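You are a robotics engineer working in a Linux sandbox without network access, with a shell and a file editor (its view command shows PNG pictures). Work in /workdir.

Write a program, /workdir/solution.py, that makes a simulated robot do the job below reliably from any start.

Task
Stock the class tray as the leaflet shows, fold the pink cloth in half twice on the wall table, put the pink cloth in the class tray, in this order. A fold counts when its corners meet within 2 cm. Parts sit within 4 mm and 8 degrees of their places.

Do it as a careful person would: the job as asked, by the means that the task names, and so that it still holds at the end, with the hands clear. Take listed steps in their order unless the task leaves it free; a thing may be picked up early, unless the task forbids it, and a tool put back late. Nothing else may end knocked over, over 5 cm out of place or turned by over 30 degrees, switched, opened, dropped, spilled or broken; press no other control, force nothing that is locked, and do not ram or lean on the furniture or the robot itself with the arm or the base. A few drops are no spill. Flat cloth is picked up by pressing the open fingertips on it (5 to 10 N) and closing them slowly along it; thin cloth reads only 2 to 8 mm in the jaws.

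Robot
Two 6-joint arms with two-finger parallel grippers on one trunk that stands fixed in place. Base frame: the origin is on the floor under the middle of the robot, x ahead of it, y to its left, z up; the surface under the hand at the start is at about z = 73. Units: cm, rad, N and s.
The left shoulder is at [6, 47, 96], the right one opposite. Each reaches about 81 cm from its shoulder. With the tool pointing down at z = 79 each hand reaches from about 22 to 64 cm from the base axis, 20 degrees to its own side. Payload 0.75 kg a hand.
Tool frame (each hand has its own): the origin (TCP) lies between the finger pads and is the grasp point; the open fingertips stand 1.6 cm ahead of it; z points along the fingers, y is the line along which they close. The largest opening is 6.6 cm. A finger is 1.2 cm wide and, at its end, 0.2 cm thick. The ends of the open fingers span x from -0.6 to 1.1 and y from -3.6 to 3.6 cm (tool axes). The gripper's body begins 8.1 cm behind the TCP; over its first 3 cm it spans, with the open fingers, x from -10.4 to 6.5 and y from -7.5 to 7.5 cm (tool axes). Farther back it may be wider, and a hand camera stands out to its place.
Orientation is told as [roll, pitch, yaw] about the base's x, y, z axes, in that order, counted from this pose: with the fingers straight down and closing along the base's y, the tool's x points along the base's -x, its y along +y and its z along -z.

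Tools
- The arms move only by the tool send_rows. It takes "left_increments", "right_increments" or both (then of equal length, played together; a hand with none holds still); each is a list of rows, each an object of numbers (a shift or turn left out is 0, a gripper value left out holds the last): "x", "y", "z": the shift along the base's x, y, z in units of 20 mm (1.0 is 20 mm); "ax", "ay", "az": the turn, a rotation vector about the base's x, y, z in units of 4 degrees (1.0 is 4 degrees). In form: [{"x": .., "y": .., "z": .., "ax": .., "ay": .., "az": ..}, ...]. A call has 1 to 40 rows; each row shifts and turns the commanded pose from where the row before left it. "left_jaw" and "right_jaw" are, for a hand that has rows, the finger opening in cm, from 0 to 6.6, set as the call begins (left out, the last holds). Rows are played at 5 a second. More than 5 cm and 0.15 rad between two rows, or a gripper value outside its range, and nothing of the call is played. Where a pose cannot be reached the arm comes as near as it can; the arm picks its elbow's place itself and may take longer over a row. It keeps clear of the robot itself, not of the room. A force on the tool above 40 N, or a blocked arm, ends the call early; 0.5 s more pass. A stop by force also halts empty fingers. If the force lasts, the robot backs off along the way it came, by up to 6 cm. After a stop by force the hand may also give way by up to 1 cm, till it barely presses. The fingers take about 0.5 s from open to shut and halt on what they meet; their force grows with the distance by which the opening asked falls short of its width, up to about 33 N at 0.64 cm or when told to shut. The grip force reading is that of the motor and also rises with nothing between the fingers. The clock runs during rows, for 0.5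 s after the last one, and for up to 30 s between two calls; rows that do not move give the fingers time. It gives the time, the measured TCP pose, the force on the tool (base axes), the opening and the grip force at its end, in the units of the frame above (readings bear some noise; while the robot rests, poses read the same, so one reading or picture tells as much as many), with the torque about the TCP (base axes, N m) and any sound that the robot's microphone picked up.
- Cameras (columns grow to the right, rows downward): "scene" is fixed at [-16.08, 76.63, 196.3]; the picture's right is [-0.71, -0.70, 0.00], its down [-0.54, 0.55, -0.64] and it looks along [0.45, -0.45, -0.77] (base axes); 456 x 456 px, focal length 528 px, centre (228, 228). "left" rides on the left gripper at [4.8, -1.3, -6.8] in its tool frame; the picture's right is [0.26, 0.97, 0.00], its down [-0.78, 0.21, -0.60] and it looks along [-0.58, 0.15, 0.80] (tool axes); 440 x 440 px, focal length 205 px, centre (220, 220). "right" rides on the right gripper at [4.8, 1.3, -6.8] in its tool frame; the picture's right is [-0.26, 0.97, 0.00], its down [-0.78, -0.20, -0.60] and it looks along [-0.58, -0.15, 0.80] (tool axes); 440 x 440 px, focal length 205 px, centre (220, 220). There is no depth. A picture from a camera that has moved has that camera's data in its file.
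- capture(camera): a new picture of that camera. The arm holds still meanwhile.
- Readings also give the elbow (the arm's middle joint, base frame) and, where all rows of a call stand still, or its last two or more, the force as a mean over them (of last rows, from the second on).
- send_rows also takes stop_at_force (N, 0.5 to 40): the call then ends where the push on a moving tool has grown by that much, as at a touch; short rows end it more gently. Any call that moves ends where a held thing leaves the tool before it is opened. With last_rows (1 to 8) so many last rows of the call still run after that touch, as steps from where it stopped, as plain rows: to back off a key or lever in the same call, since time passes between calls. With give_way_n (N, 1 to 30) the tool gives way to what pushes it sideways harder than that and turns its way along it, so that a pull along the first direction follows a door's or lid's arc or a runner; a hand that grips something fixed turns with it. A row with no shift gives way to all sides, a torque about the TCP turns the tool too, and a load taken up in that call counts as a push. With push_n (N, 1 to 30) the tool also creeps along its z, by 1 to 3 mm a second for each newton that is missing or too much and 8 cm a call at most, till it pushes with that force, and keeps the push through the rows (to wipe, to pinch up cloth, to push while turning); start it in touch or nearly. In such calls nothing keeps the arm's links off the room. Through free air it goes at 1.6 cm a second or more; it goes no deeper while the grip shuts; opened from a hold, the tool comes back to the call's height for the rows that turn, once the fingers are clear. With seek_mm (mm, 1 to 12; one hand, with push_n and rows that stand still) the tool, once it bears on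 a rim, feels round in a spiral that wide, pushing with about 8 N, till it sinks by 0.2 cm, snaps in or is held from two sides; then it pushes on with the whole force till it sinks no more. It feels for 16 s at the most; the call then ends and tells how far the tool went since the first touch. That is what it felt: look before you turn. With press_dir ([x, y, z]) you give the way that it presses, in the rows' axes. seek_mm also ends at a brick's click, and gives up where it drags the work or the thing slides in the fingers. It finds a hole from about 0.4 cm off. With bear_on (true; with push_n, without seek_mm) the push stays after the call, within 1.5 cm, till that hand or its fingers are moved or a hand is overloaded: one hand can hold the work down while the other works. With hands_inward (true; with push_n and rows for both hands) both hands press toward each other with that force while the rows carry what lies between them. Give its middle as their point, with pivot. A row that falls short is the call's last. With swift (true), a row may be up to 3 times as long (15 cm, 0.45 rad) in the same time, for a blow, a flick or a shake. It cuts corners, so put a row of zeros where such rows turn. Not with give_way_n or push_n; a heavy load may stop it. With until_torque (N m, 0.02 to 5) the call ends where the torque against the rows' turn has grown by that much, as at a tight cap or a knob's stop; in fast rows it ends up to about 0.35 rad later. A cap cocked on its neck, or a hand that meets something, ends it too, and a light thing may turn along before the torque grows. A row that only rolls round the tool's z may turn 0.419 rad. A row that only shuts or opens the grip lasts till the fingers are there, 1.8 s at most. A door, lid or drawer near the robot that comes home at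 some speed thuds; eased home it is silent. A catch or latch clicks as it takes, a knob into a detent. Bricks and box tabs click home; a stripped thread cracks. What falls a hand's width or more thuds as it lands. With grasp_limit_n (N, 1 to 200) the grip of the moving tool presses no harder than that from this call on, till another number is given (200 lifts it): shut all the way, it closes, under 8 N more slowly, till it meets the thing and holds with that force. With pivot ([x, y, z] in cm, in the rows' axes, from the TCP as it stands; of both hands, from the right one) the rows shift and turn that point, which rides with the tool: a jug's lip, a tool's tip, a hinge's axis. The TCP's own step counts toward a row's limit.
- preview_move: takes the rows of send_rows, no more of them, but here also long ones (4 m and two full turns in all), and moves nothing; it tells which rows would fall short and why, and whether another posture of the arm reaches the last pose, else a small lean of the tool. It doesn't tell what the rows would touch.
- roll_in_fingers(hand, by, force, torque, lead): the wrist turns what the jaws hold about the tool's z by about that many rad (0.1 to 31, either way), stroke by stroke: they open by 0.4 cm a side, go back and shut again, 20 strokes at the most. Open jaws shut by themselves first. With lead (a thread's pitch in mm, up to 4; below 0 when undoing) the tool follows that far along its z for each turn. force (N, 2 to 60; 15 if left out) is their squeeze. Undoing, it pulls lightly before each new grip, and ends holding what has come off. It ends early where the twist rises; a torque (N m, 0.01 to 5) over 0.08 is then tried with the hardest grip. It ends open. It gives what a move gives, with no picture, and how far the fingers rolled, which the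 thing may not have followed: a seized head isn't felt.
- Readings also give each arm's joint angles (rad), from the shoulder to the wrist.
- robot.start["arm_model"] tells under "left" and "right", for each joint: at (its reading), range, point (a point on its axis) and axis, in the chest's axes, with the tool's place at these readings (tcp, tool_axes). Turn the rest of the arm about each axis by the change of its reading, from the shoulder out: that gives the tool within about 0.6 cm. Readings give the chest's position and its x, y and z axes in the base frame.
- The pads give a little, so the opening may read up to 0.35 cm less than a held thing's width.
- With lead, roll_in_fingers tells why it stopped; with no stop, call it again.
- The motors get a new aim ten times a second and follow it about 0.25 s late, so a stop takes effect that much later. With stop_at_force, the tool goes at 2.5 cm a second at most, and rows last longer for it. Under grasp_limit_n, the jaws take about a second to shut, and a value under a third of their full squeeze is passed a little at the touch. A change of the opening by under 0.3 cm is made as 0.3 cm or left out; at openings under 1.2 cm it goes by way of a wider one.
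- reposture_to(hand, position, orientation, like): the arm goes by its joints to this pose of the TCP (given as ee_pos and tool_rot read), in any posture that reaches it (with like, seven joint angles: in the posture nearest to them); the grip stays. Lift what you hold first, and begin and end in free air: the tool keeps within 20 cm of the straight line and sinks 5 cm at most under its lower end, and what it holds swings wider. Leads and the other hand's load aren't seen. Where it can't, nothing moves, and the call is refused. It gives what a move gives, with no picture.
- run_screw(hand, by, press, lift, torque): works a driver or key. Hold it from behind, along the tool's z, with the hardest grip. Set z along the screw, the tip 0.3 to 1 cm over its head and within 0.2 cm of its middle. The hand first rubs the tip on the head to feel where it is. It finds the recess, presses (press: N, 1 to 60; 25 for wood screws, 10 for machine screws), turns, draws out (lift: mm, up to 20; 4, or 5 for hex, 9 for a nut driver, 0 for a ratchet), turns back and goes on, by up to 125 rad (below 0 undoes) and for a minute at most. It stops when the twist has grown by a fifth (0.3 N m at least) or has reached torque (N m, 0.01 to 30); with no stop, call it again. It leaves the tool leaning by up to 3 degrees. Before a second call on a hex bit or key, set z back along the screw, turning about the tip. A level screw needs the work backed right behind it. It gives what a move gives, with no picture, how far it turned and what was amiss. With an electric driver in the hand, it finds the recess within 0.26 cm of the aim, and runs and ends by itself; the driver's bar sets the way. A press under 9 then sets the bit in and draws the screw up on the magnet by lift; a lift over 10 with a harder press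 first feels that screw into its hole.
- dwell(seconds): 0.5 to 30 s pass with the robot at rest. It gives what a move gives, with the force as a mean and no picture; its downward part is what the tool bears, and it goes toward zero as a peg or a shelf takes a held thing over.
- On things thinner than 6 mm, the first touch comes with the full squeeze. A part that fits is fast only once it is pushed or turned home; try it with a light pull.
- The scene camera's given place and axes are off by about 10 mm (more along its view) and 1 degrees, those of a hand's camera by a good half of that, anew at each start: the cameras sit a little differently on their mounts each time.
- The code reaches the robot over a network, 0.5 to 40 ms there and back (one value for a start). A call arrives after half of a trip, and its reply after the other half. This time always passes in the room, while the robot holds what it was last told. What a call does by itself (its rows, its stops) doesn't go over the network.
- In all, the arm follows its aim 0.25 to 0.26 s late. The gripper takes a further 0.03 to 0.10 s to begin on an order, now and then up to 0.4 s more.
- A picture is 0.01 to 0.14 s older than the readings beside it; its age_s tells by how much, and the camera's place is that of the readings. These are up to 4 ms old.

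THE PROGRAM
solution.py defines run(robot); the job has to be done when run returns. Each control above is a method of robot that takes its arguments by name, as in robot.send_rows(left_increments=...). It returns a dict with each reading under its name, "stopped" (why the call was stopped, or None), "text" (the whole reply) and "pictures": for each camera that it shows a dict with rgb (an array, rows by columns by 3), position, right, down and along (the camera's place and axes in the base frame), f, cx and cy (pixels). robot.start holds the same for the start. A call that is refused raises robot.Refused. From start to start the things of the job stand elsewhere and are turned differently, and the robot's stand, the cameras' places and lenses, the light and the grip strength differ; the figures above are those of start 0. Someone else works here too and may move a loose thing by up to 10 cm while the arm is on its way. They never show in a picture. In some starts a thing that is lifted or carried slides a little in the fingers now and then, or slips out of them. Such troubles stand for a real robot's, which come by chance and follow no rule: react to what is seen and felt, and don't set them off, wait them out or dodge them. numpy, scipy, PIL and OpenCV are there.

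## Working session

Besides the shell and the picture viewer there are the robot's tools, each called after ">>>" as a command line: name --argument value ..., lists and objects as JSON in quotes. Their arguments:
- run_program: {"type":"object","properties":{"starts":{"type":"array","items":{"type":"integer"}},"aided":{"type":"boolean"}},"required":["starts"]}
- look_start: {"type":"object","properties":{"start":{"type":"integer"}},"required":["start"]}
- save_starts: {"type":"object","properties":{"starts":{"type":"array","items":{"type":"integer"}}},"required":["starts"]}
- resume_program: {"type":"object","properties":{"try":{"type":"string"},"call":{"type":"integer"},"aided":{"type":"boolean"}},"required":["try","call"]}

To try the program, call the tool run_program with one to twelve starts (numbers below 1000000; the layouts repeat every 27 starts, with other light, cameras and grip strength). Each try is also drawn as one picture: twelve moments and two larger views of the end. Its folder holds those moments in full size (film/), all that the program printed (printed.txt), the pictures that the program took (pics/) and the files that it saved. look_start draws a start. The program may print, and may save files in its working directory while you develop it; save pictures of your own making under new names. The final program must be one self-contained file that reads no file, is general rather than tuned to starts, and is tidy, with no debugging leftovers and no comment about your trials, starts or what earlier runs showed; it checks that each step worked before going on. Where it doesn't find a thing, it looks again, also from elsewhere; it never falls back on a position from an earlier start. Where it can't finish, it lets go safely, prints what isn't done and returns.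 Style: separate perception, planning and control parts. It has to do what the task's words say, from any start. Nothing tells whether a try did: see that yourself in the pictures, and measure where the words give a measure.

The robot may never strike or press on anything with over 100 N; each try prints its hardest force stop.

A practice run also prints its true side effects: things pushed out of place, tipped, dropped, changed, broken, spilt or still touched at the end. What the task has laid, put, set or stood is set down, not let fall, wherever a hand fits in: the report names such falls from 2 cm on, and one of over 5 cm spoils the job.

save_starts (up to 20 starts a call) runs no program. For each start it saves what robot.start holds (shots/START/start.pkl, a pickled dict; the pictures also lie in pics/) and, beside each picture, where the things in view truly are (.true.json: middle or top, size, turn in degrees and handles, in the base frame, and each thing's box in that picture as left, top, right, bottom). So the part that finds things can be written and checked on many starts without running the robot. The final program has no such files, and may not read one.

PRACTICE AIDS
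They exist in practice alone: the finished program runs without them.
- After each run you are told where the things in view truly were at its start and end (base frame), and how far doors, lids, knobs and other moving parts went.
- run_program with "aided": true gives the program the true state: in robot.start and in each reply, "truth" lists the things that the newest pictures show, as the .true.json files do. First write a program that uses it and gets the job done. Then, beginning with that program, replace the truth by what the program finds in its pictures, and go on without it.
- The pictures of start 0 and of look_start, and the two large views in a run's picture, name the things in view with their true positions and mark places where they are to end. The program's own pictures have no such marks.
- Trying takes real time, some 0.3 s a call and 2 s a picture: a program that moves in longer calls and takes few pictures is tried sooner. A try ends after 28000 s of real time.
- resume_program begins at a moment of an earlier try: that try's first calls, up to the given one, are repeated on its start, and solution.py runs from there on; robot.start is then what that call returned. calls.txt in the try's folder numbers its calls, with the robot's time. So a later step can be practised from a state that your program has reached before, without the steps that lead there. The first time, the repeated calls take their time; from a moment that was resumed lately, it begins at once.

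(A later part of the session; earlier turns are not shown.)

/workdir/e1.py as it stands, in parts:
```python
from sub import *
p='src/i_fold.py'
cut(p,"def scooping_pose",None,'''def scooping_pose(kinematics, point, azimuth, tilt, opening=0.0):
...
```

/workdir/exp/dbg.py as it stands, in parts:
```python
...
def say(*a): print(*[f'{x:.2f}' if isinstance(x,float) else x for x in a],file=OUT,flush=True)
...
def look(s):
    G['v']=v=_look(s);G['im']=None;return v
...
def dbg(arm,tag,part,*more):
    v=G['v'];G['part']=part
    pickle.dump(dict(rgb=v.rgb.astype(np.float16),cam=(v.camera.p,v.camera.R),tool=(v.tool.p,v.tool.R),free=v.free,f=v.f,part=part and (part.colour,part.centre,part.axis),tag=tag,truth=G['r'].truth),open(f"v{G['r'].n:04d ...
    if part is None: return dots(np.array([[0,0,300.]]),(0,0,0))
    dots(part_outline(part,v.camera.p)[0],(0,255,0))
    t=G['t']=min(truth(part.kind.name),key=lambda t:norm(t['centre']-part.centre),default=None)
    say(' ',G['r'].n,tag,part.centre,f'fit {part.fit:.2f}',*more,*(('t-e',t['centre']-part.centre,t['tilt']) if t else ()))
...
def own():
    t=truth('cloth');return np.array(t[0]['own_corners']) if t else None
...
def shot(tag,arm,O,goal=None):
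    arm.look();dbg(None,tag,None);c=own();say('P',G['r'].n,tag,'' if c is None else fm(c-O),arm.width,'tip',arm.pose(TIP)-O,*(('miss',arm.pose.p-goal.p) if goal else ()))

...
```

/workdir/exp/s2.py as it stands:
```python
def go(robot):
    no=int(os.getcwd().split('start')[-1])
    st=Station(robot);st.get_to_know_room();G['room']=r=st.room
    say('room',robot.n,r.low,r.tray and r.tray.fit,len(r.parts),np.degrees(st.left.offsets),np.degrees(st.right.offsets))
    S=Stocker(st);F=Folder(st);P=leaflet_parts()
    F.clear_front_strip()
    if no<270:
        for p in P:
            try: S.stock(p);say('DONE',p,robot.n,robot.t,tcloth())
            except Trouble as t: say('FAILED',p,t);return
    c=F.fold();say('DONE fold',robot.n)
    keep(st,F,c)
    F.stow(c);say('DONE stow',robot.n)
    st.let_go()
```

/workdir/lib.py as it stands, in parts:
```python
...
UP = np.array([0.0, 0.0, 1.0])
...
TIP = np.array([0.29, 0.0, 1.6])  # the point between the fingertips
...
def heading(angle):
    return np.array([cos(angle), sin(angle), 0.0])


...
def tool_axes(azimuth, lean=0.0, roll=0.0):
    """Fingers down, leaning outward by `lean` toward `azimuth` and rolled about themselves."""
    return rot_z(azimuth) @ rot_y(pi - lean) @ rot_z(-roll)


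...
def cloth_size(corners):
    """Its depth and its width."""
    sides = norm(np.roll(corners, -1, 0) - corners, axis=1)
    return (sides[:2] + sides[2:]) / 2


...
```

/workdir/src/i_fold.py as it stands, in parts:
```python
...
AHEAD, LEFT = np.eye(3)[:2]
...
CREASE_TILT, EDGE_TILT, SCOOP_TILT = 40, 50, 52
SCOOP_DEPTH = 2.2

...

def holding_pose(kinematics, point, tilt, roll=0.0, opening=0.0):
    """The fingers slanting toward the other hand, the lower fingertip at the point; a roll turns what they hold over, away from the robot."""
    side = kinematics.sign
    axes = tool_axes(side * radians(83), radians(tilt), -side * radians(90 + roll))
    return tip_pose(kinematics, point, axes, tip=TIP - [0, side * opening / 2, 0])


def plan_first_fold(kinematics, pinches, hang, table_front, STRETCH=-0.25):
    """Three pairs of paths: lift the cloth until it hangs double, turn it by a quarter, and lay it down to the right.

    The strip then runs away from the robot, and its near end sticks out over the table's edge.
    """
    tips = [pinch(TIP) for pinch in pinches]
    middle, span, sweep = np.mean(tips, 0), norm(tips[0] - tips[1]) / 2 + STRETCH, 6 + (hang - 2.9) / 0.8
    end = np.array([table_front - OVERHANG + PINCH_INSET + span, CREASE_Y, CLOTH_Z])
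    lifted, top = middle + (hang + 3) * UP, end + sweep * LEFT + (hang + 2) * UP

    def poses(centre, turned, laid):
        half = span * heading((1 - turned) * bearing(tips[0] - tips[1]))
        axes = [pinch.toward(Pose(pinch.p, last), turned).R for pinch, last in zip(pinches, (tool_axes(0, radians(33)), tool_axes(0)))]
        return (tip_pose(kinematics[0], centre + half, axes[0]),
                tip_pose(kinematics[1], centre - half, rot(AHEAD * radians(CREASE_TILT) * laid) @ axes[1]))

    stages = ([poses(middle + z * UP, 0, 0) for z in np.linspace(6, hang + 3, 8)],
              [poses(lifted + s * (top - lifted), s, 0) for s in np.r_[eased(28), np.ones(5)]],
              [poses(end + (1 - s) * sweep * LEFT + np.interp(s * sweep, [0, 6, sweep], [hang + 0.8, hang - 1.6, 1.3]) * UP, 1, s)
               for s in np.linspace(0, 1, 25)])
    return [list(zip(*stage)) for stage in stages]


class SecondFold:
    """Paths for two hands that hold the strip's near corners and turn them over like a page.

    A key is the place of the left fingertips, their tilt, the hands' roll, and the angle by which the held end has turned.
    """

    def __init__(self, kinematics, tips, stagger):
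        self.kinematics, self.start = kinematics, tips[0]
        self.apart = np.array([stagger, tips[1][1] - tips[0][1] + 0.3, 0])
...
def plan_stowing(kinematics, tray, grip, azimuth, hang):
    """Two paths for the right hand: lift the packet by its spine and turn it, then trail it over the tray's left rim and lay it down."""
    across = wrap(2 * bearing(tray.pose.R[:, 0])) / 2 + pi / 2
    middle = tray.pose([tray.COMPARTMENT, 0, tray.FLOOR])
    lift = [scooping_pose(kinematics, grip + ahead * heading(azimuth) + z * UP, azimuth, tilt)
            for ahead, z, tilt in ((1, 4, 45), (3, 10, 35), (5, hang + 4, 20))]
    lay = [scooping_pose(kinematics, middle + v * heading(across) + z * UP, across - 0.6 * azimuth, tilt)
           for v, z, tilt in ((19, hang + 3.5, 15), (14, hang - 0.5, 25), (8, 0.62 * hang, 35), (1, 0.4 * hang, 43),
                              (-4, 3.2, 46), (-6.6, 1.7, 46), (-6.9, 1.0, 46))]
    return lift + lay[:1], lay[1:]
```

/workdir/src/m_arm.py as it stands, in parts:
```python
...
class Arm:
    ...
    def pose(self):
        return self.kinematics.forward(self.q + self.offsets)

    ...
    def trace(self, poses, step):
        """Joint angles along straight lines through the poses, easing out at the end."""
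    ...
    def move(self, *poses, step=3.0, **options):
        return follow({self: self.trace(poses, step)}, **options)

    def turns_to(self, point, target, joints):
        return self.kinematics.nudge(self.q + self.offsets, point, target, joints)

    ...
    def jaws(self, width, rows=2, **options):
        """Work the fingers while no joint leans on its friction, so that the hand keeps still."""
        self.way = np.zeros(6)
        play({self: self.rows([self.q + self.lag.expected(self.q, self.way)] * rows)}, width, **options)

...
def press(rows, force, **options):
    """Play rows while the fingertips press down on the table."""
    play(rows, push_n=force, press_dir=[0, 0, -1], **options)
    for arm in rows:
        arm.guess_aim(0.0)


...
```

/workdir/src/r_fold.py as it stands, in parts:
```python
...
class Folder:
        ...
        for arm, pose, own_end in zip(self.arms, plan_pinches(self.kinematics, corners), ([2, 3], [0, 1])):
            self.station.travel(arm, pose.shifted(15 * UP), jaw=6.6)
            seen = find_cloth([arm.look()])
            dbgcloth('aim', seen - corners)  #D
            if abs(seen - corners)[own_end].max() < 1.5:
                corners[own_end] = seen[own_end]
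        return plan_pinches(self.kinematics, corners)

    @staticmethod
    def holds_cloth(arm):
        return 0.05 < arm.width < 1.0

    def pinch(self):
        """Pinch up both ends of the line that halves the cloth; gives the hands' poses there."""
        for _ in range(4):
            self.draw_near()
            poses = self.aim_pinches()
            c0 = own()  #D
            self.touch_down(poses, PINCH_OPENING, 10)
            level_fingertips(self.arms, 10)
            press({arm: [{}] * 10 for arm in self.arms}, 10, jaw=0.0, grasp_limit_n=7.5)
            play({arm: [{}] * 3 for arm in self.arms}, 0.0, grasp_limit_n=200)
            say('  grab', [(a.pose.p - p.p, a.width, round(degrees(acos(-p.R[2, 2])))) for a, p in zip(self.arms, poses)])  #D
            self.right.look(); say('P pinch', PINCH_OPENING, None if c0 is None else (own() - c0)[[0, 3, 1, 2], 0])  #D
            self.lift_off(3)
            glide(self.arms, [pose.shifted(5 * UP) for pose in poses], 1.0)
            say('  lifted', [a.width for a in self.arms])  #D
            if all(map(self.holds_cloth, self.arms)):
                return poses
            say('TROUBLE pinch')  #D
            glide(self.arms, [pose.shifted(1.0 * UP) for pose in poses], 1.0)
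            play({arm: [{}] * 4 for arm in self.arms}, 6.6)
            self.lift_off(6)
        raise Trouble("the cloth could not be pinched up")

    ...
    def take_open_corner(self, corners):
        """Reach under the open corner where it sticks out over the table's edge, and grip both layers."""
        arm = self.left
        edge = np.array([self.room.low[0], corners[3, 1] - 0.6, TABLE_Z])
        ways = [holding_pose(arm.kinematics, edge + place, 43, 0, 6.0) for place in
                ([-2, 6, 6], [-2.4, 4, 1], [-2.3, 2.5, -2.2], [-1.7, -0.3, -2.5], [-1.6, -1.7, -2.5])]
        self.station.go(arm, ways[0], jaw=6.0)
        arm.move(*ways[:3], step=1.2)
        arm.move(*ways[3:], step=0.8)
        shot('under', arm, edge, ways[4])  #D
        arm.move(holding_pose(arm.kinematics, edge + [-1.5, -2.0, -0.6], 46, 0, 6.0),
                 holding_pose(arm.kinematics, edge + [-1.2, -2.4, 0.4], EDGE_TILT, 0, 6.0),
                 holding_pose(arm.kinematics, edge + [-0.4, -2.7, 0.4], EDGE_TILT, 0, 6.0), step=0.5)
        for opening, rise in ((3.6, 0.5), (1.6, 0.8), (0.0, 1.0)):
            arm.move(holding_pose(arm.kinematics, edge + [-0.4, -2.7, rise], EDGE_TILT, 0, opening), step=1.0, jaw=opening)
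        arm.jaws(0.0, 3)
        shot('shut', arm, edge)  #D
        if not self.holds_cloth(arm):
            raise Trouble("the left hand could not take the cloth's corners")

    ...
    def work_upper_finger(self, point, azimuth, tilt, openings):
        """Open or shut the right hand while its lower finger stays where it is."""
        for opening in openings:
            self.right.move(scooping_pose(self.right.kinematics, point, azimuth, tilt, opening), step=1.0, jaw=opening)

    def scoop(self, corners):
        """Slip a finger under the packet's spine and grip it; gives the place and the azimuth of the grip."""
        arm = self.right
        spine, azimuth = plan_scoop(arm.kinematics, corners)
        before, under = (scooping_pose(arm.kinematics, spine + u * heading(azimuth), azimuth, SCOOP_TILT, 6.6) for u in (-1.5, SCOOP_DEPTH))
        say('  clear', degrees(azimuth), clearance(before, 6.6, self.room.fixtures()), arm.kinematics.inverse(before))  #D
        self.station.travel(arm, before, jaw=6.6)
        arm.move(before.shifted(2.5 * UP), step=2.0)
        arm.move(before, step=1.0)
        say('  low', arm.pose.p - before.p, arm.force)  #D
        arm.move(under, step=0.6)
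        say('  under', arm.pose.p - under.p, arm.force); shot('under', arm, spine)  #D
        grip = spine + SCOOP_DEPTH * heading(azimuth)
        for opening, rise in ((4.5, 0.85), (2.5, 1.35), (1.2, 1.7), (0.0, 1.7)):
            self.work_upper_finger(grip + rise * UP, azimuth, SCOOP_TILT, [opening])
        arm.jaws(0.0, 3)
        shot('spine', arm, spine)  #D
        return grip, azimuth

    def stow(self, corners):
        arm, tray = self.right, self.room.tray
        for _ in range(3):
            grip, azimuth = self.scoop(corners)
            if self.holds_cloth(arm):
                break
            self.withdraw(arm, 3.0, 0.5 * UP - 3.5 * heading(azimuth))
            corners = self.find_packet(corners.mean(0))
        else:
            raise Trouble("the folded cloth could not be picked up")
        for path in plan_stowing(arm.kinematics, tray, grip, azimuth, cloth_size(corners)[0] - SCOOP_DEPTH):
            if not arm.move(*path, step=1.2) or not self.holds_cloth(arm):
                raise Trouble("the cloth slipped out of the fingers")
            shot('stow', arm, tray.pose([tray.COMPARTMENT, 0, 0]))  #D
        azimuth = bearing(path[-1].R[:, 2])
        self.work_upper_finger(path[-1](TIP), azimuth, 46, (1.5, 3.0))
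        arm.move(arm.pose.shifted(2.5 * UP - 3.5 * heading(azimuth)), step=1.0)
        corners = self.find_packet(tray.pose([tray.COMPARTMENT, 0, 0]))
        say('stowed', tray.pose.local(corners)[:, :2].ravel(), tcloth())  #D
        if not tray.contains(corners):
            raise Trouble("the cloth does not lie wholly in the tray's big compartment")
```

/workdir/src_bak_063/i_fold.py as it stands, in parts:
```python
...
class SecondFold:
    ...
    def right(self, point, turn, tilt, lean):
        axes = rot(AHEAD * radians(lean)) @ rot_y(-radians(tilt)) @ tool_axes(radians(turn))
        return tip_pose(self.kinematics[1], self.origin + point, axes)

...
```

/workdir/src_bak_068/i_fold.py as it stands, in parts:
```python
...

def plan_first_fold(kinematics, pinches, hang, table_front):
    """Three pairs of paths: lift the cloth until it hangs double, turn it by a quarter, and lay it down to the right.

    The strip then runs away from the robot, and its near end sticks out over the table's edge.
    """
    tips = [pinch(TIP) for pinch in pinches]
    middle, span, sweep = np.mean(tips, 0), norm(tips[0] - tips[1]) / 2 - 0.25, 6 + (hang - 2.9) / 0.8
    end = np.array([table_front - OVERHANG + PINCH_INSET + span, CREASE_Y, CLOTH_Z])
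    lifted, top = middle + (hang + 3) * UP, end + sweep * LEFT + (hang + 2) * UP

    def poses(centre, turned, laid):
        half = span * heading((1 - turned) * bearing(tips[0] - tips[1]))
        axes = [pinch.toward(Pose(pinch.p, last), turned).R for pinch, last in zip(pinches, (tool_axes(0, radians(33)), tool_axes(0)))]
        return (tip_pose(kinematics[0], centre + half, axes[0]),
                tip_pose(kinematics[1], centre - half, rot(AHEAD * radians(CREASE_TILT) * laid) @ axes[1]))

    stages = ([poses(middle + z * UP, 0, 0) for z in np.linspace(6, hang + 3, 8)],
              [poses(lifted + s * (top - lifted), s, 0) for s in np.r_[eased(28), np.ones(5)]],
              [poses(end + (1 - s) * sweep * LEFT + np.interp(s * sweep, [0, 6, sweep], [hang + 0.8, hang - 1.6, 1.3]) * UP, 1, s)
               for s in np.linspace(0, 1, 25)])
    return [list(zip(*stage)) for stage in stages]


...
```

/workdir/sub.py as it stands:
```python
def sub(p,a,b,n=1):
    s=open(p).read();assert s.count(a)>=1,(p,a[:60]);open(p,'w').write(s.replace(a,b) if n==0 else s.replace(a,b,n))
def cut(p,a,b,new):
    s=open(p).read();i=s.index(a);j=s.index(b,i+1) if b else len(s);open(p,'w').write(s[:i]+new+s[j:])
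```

```bash
cd /workdir && cat runs/07[01]*/out.txt | cut -c1-200; grep -H "LOST" runs/06[89]*/out.txt | grep right | cut -c1-140
```

```text
  LOST AIM right [-0.13 -2.73  5.32  0.09 -3.41 -0.08] [ 0.82  0.91  0.54 -0.01  1.47 -0.83]
P a -1.2 16.9 -11.4 | -2.2 -16.6 -10.7 | 0.3 -18.2 -9.1 | 1.9 14.4 -14.2 spread 35.2 0.20 0.20 span -0.93 [ 3.25  0.05 -0.55]
P b0.2 -0.4 18.2 -9.4 | -1.3 -15.3 -13.4 | 1.1 -17.0 -11.2 | 1.7 16.1 -12.0 spread 35.3 0.20 0.20 span -0.34 [ -1.95 -19.    -0.75]
P b0.6 -0.6 17.7 -10.6 | -1.6 -16.0 -12.3 | 0.6 -17.4 -10.3 | 1.8 15.7 -12.8 spread 35.1 0.20 0.20 span -0.12 [ 8.6  -8.85  2.8 ]
  LOST AIM right [ 2.28 -1.32 -5.39 -4.81  3.06  4.97] [1.26 0.97 0.78 0.04 0.62 1.12]
P turn 16.8 -0.0 -10.0 | -16.8 1.6 -12.9 | -17.4 -1.0 -11.9 | 15.6 -1.7 -11.8 spread 34.3 0.20 0.20 span -0.22 [ -0.95 -16.25  -0.7 ]
P lay 16.9 11.2 -1.4 | -17.0 12.4 -1.4 | -17.3 10.5 -1.8 | 16.1 10.4 -1.4 spread 34.2 0.20 0.20 span 0.17 [-3.2  -2.    0.15]
end 10 151.10 31.94 0.72
  LOST AIM right [ 0.04 -2.72  3.33  0.64 -2.11 -0.35] [ 0.78  0.89  0.62  0.04  1.52 -0.76]
P a 1.2 15.2 -13.1 | -4.9 -15.9 -9.5 | -0.5 -17.4 -11.7 | 1.4 15.8 -12.9 spread 33.3 0.18 0.16 span -1.01 [-1.1 -0.3 -0.9]
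P b0.2 1.1 15.4 -12.9 | -4.7 -16.6 -9.8 | -0.7 -17.2 -12.0 | 1.7 16.0 -12.8 spread 33.4 0.18 0.16 span 0.52 [-4.3  -3.25 -1.3 ]
P b0.6 1.0 15.8 -12.7 | -4.7 -16.3 -10.3 | -0.8 -17.0 -12.1 | 1.5 16.2 -12.6 spread 33.3 0.18 0.16 span 0.87 [-0.95 -1.55 -1.45]
P turn 16.6 -0.3 -12.5 | -15.9 4.2 -9.3 | -16.5 -1.6 -12.5 | 16.8 -0.9 -12.9 spread 33.3 0.18 0.16 span 0.55 [ 5.4   0.   -2.75]
P lay 17.6 10.5 -1.4 | -16.4 10.5 -1.4 | -16.0 11.9 -1.7 | 17.4 10.7 -1.4 spread 34.0 0.18 0.16 span 0.70 [-8.35  7.1   1.35]
end 10 160.10 42.08 0.68
runs/068_start272/out.txt:  LOST AIM right [  0.69  20.11 -21.13 -16.71  21.44  26.93] [ 1.27  1.21  1.11 -1.95  0.98  1.25]
runs/068_start272/out.txt:  LOST AIM right [  1.18  21.24 -25.46 -13.88  18.97  20.86] [ 1.26  1.22  1.13 -1.99  1.01  1.33]
runs/068_start272/out.txt:  LOST AIM right [  1.4   23.66 -30.09 -12.92  17.85  19.06] [ 1.26  1.22  1.13 -1.99  1.01  1.33]
runs/068_start272/out.txt:  LOST AIM right [ 0.46 -2.11 -3.35 -0.86  2.31  2.78] [0.52 0.68 1.03 0.27 1.37 0.37]
runs/068_start277/out.txt:  LOST AIM right [ 0.02 -2.35 -1.05 -2.52  0.59  3.28] [1.11 0.48 1.78 0.83 0.28 1.31]
runs/068_start281/out.txt:  LOST AIM right [-0.23 -2.75  5.29  2.31 -4.76 -1.71] [1.25 1.04 0.56 0.01 0.87 1.29]
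runs/068_start292/out.txt:  LOST AIM right [-0.5  -3.92  8.11  3.11 -6.32 -2.34] [ 1.29  1.06  0.51 -0.07  0.89  1.45]
runs/068_start292/out.txt:  LOST AIM right [  0.05  24.69 -22.3  -32.94  26.19  47.5 ] [ 1.29  1.16  1.07 -1.7   0.83  1.02]
runs/068_start292/out.txt:  LOST AIM right [ -2.29  20.11 -18.21 -17.07  21.4   26.72] [ 1.29  1.17  1.17 -2.03  0.97  1.46]
runs/068_start292/out.txt:  LOST AIM right [ -1.92  21.3  -21.63 -16.31  20.03  24.63] [ 1.29  1.17  1.17 -2.03  0.97  1.47]
runs/068_start292/out.txt:  LOST AIM right [ -1.56  23.42 -26.24 -15.68  18.63  22.54] [ 1.29  1.17  1.17 -2.03  0.97  1.47]
runs/068_start292/out.txt:  LOST AIM right [ -1.29  24.92 -29.66 -14.45  17.61  20.68] [ 1.28  1.17  1.17 -2.04  0.97  1.47]
runs/068_start292/out.txt:  LOST AIM right [ -1.1   27.51 -34.59 -13.79  16.12  17.87] [ 1.28  1.17  1.17 -2.04  0.97  1.48]
runs/068_start292/out.txt:  LOST AIM right [ 3.74 -5.98  6.38  1.44  3.6   1.84] [ 1.28  1.17  1.18 -2.04  0.97  1.51]
runs/068_start292/out.txt:  LOST AIM right [ -1.65  18.75 -19.01 -11.24  15.35  17.14] [ 1.28  1.21  1.13 -2.12  1.05  1.59]
runs/068_start292/out.txt:  LOST AIM right [ -1.27  20.87 -23.66 -10.21  13.96  14.88] [ 1.28  1.21  1.13 -2.12  1.05  1.59]
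runs/068_start292/out.txt:  LOST AIM right [ -1.01  22.35 -26.94  -9.45  12.91  13.2 ] [ 1.28  1.21  1.13 -2.13  1.05  1.6 ]
runs/068_start292/out.txt:  LOST AIM right [ -0.83  25.   -31.91  -8.87  11.54  11.07] [ 1.28  1.21  1.13 -2.12  1.05  1.6 ]
runs/068_start292/out.txt:  LOST AIM right [ 3.61 -5.97  6.45  1.46  3.77  1.87] [ 1.28  1.21  1.13 -2.12  1.05  1.6 ]
runs/068_start320/out.txt:  LOST AIM right [-0.11 -1.84  3.25  0.96 -3.05 -0.38] [ 1.38  0.99  0.62 -0.03  0.91  1.35]
runs/068_start320/out.txt:  LOST AIM right [ -2.7   -0.9   16.32  88.67  -6.4  -91.06] [1.27 0.67 1.63 0.42 0.33 0.85]
runs/069_start272/out.txt:  LOST AIM right [ 0.46 -3.81  2.2  -0.43 -0.4   0.61] [ 0.64  1.01  0.72  0.01  0.87 -0.03]
runs/069_start275/out.txt:  LOST AIM right [ 0.06 -2.37  3.85  1.6  -3.34 -1.41] [ 1.2   1.06  0.59 -0.02  0.71  1.18]
runs/069_start276/out.txt:  LOST AIM right [  0.64  23.54 -20.56 -23.82  25.44  37.36] [ 1.29  1.17  1.08 -1.9   0.84  1.08]
runs/069_start276/out.txt:  LOST AIM right [  0.85  25.09 -23.97 -23.12  24.36  35.54] [ 1.29  1.17  1.08 -1.9   0.84  1.09]
runs/069_start276/out.txt:  LOST AIM right [  1.04  27.65 -28.8  -22.52  22.95  33.54] [ 1.29  1.17  1.08 -1.9   0.84  1.09]
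runs/069_start276/out.txt:  LOST AIM right [ 2.18 -6.97  7.51  0.47 -5.86  1.67] [ 0.82  0.83  0.76 -0.03  1.31 -0.03]
runs/069_start276/out.txt:  LOST AIM right [  0.29  29.17 -29.11 -30.1   26.08  42.51] [ 1.29  1.17  1.05 -1.8   0.78  0.91]
runs/069_start276/out.txt:  LOST AIM right [ 1.71  0.18 -6.63 -2.44  4.33  3.6 ] [0.44 0.85 0.77 0.25 1.35 0.47]
runs/069_start292/out.txt:  LOST AIM right [  0.32  22.39 -21.06 -23.39  23.6   35.57] [ 1.29  1.18  1.09 -1.88  0.89  1.24]
runs/069_start292/out.txt:  LOST AIM right [  0.49  24.54 -25.3  -21.91  22.22  33.08] [ 1.29  1.18  1.09 -1.89  0.89  1.26]
runs/069_start292/out.txt:  LOST AIM right [ 3.4  -4.99  4.01  0.57  2.85  0.63] [ 1.29  1.16  1.14 -1.89  0.9   1.33]
runs/069_start292/out.txt:  LOST AIM right [  0.13  23.08 -23.78 -17.18  22.18  26.14] [ 1.25  1.19  1.1  -2.05  0.9   1.39]
runs/069_start292/out.txt:  LOST AIM right [  0.62  24.88 -33.17  -5.66  12.63   4.68] [ 1.25  1.19  1.2  -2.24  1.05  1.73]
runs/069_start292/out.txt:  LOST AIM right [  0.81  27.73 -38.73  -4.57  10.3    1.9 ] [ 1.25  1.19  1.2  -2.24  1.05  1.74]
runs/069_start292/out.txt:  LOST AIM right [ 3.65 -5.47  5.53  1.77  3.4   1.84] [ 1.25  1.17  1.26 -2.24  1.07  1.74]
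runs/069_start292/out.txt:  LOST AIM right [ -0.28  29.99 -41.77  -4.68  10.85   3.02] [ 1.24  1.2   1.19 -2.29  1.02  1.68]
runs/069_start292/out.txt:  LOST AIM right [  1.73   0.83 -12.59  -3.73   8.67   7.9 ] [0.68 0.77 0.93 0.19 1.21 0.95]
runs/069_start293/out.txt:  LOST AIM right [-0.    1.72 -4.96  0.2   2.3  -0.14] [ 0.81  1.05  0.42  0.03  1.62 -0.81]
runs/069_start293/out.txt:  LOST AIM right [  0.54  25.13 -22.92 -25.28  24.18  37.44] [ 1.29  1.2   1.04 -1.83  0.86  1.02]
runs/069_start293/out.txt:  LOST AIM right [ -0.05  21.99 -22.72 -21.9   23.82  32.46] [ 1.28  1.22  1.08 -1.91  0.88  1.12]
runs/069_start293/out.txt:  LOST AIM right [  0.64  24.33 -27.84 -20.88  22.68  29.3 ] [ 1.28  1.22  1.09 -1.92  0.88  1.14]
```

```bash
cd /workdir && python - <<'E'
from sub import *
f='src/i_fold.py'
sub(f,"SCOOP_DEPTH = 2.2","SCOOP_DEPTH, SPINE_BITE = 2.2, 3.1  # how far a finger slides under the packet on the table, and once it has risen")
sub(f,"def plan_first_fold(kinematics, pinches, hang, table_front, STRETCH=-0.25):","def plan_first_fold(kinematics, pinches, hang, table_front):")
sub(f,"norm(tips[0] - tips[1]) / 2 + STRETCH, 6 + (hang - 2.9) / 0.8","norm(tips[0] - tips[1]) / 2 + 0.35, 7.5 + (hang - 2.8) / 0.9")
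sub(f,"lifted, top = middle + (hang + 3) * UP,","lifted, top = middle + (hang + 3) * UP - 2 * LEFT,")
sub(f,"[poses(middle + z * UP, 0, 0) for z in np.linspace(6, hang + 3, 8)]","[poses(middle + s * (lifted - middle), 0, 0) for s in np.linspace(0.4, 1, 8)]")
sub(f,"[0, 6, sweep], [hang + 0.8, hang - 1.6, 1.3]","[0, 1.5, 7.5, sweep], [hang + 0.6, hang - 0.7, hang - 1.5, 1.3]")
sub(f,"(-4, 3.2, 46), (-6.6, 1.7, 46), (-6.9, 1.0, 46))]","(-3.4, 3.2, 46), (-5.8, 1.7, 46), (-6.1, 1.0, 46))]")
sub(f,'''def holding_pose(kinematics, point, tilt, roll=0.0, opening=0.0):''','''def holding_pose(kinematics, point, tilt, roll=0.0, opening=0.0, azimuth=83):''')
sub(f,"tool_axes(side * radians(83), ","tool_axes(side * radians(azimuth), ")
sub(f,'''class SecondFold:''','''def plan_edge_scoops(kinematics, edge):
    """Ways for the left hand to reach under cloth that sticks out over the table's edge, each farther from the robot's body than the last."""
    places = np.array([[-1.9, 6, 6], [-2.0, 4, 1], [-1.9, 2.5, -2.2], [-1.7, -0.3, -2.5], [-1.6, -1.7, -2.5]])
    return [[holding_pose(kinematics, edge + place + inward * AHEAD, 43, 0, 6.0, azimuth) for place in places]
            for inward, azimuth in ((0, 83), (0.2, 88), (0.3, 94), (0.5, 100))]


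class SecondFold:''')
f='src/m_arm.py'
sub(f,"press_dir=[0, 0, -1]","press_dir=[-0.37, 0, -0.93]")
sub(f,'''"""Play rows while the fingertips press down on the table."""''','''"""Play rows while the fingertips press on the table; the soft arms would skid outward under a push straight down."""''')
sub(f,'''    def turns_to(self''','''    def can_follow(self, poses):
        """Whether the robot would play this path to its end."""
        rows = copy(self).rows(self.trace(poses, 2.5))
        return "fall short" not in self.robot.preview_move(**{self.side + "_increments": rows[:40]})["text"]

    def turns_to(self''')
f='src/r_fold.py'
cut(f,"        ways = [holding_pose(arm.kinematics, edge + place","        arm.move(*ways[3:]",'''        scoops = plan_edge_scoops(arm.kinematics, edge)
        self.station.go(arm, scoops[0][0], jaw=6.0)
        ways = next(filter(arm.can_follow, scoops), scoops[-1])
        say('  scoop', scoops.index(ways))  #D
        arm.move(*ways[:3], step=1.2)
''')
cut(f,"        grip = spine + SCOOP_DEPTH * heading(azimuth)","        shot('spine'",'''        grip = spine + SPINE_BITE * heading(azimuth)
        for opening, rise in ((6.6, 0.7), (4.5, 1.1), (2.5, 1.45), (1.2, 1.7), (0.0, 1.7)):
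            self.work_upper_finger(grip + rise * UP, azimuth, SCOOP_TILT, [opening])
        self.shut(arm)
''')
sub(f,'''        arm.jaws(0.0, 3)
        shot('shut', ''','''        self.shut(arm)
        shot('shut', ''')
sub(f,'''    def pinch(self):''','''    @staticmethod
    def shut(arm):
        """Grip cloth; a bunch that keeps the fingers apart gets a chance to settle."""
        arm.jaws(0.0, 3)
        for _ in range(2):
            if arm.width > 0.55:
                say('  JAM', arm.width)  #D
                arm.jaws(1.8, 3)
                arm.jaws(0.0, 5)

    def pinch(self):''')
sub(f,"cloth_size(corners)[0] - SCOOP_DEPTH","cloth_size(corners)[0] - SPINE_BITE")
sub(f,"            self.right.look(); say('P pinch'","            self.right.look(); dbg(None, '', None); say('P pinch'")
sub(f,'''            say('  lifted', [a.width for a in self.arms])  #D
''','''            self.right.look(); c0 = own(); say('P tent', [a.width for a in self.arms], None if c0 is None else np.array([2 * (c0[i, 0].mean() - a.pose(TIP)[0]) for a, i in zip(self.arms, ([0, 3], [1, 2]))]))  #D
''')
E
python build.py exp/dbg.py exp/s2.py
```

```text
(no output)
```

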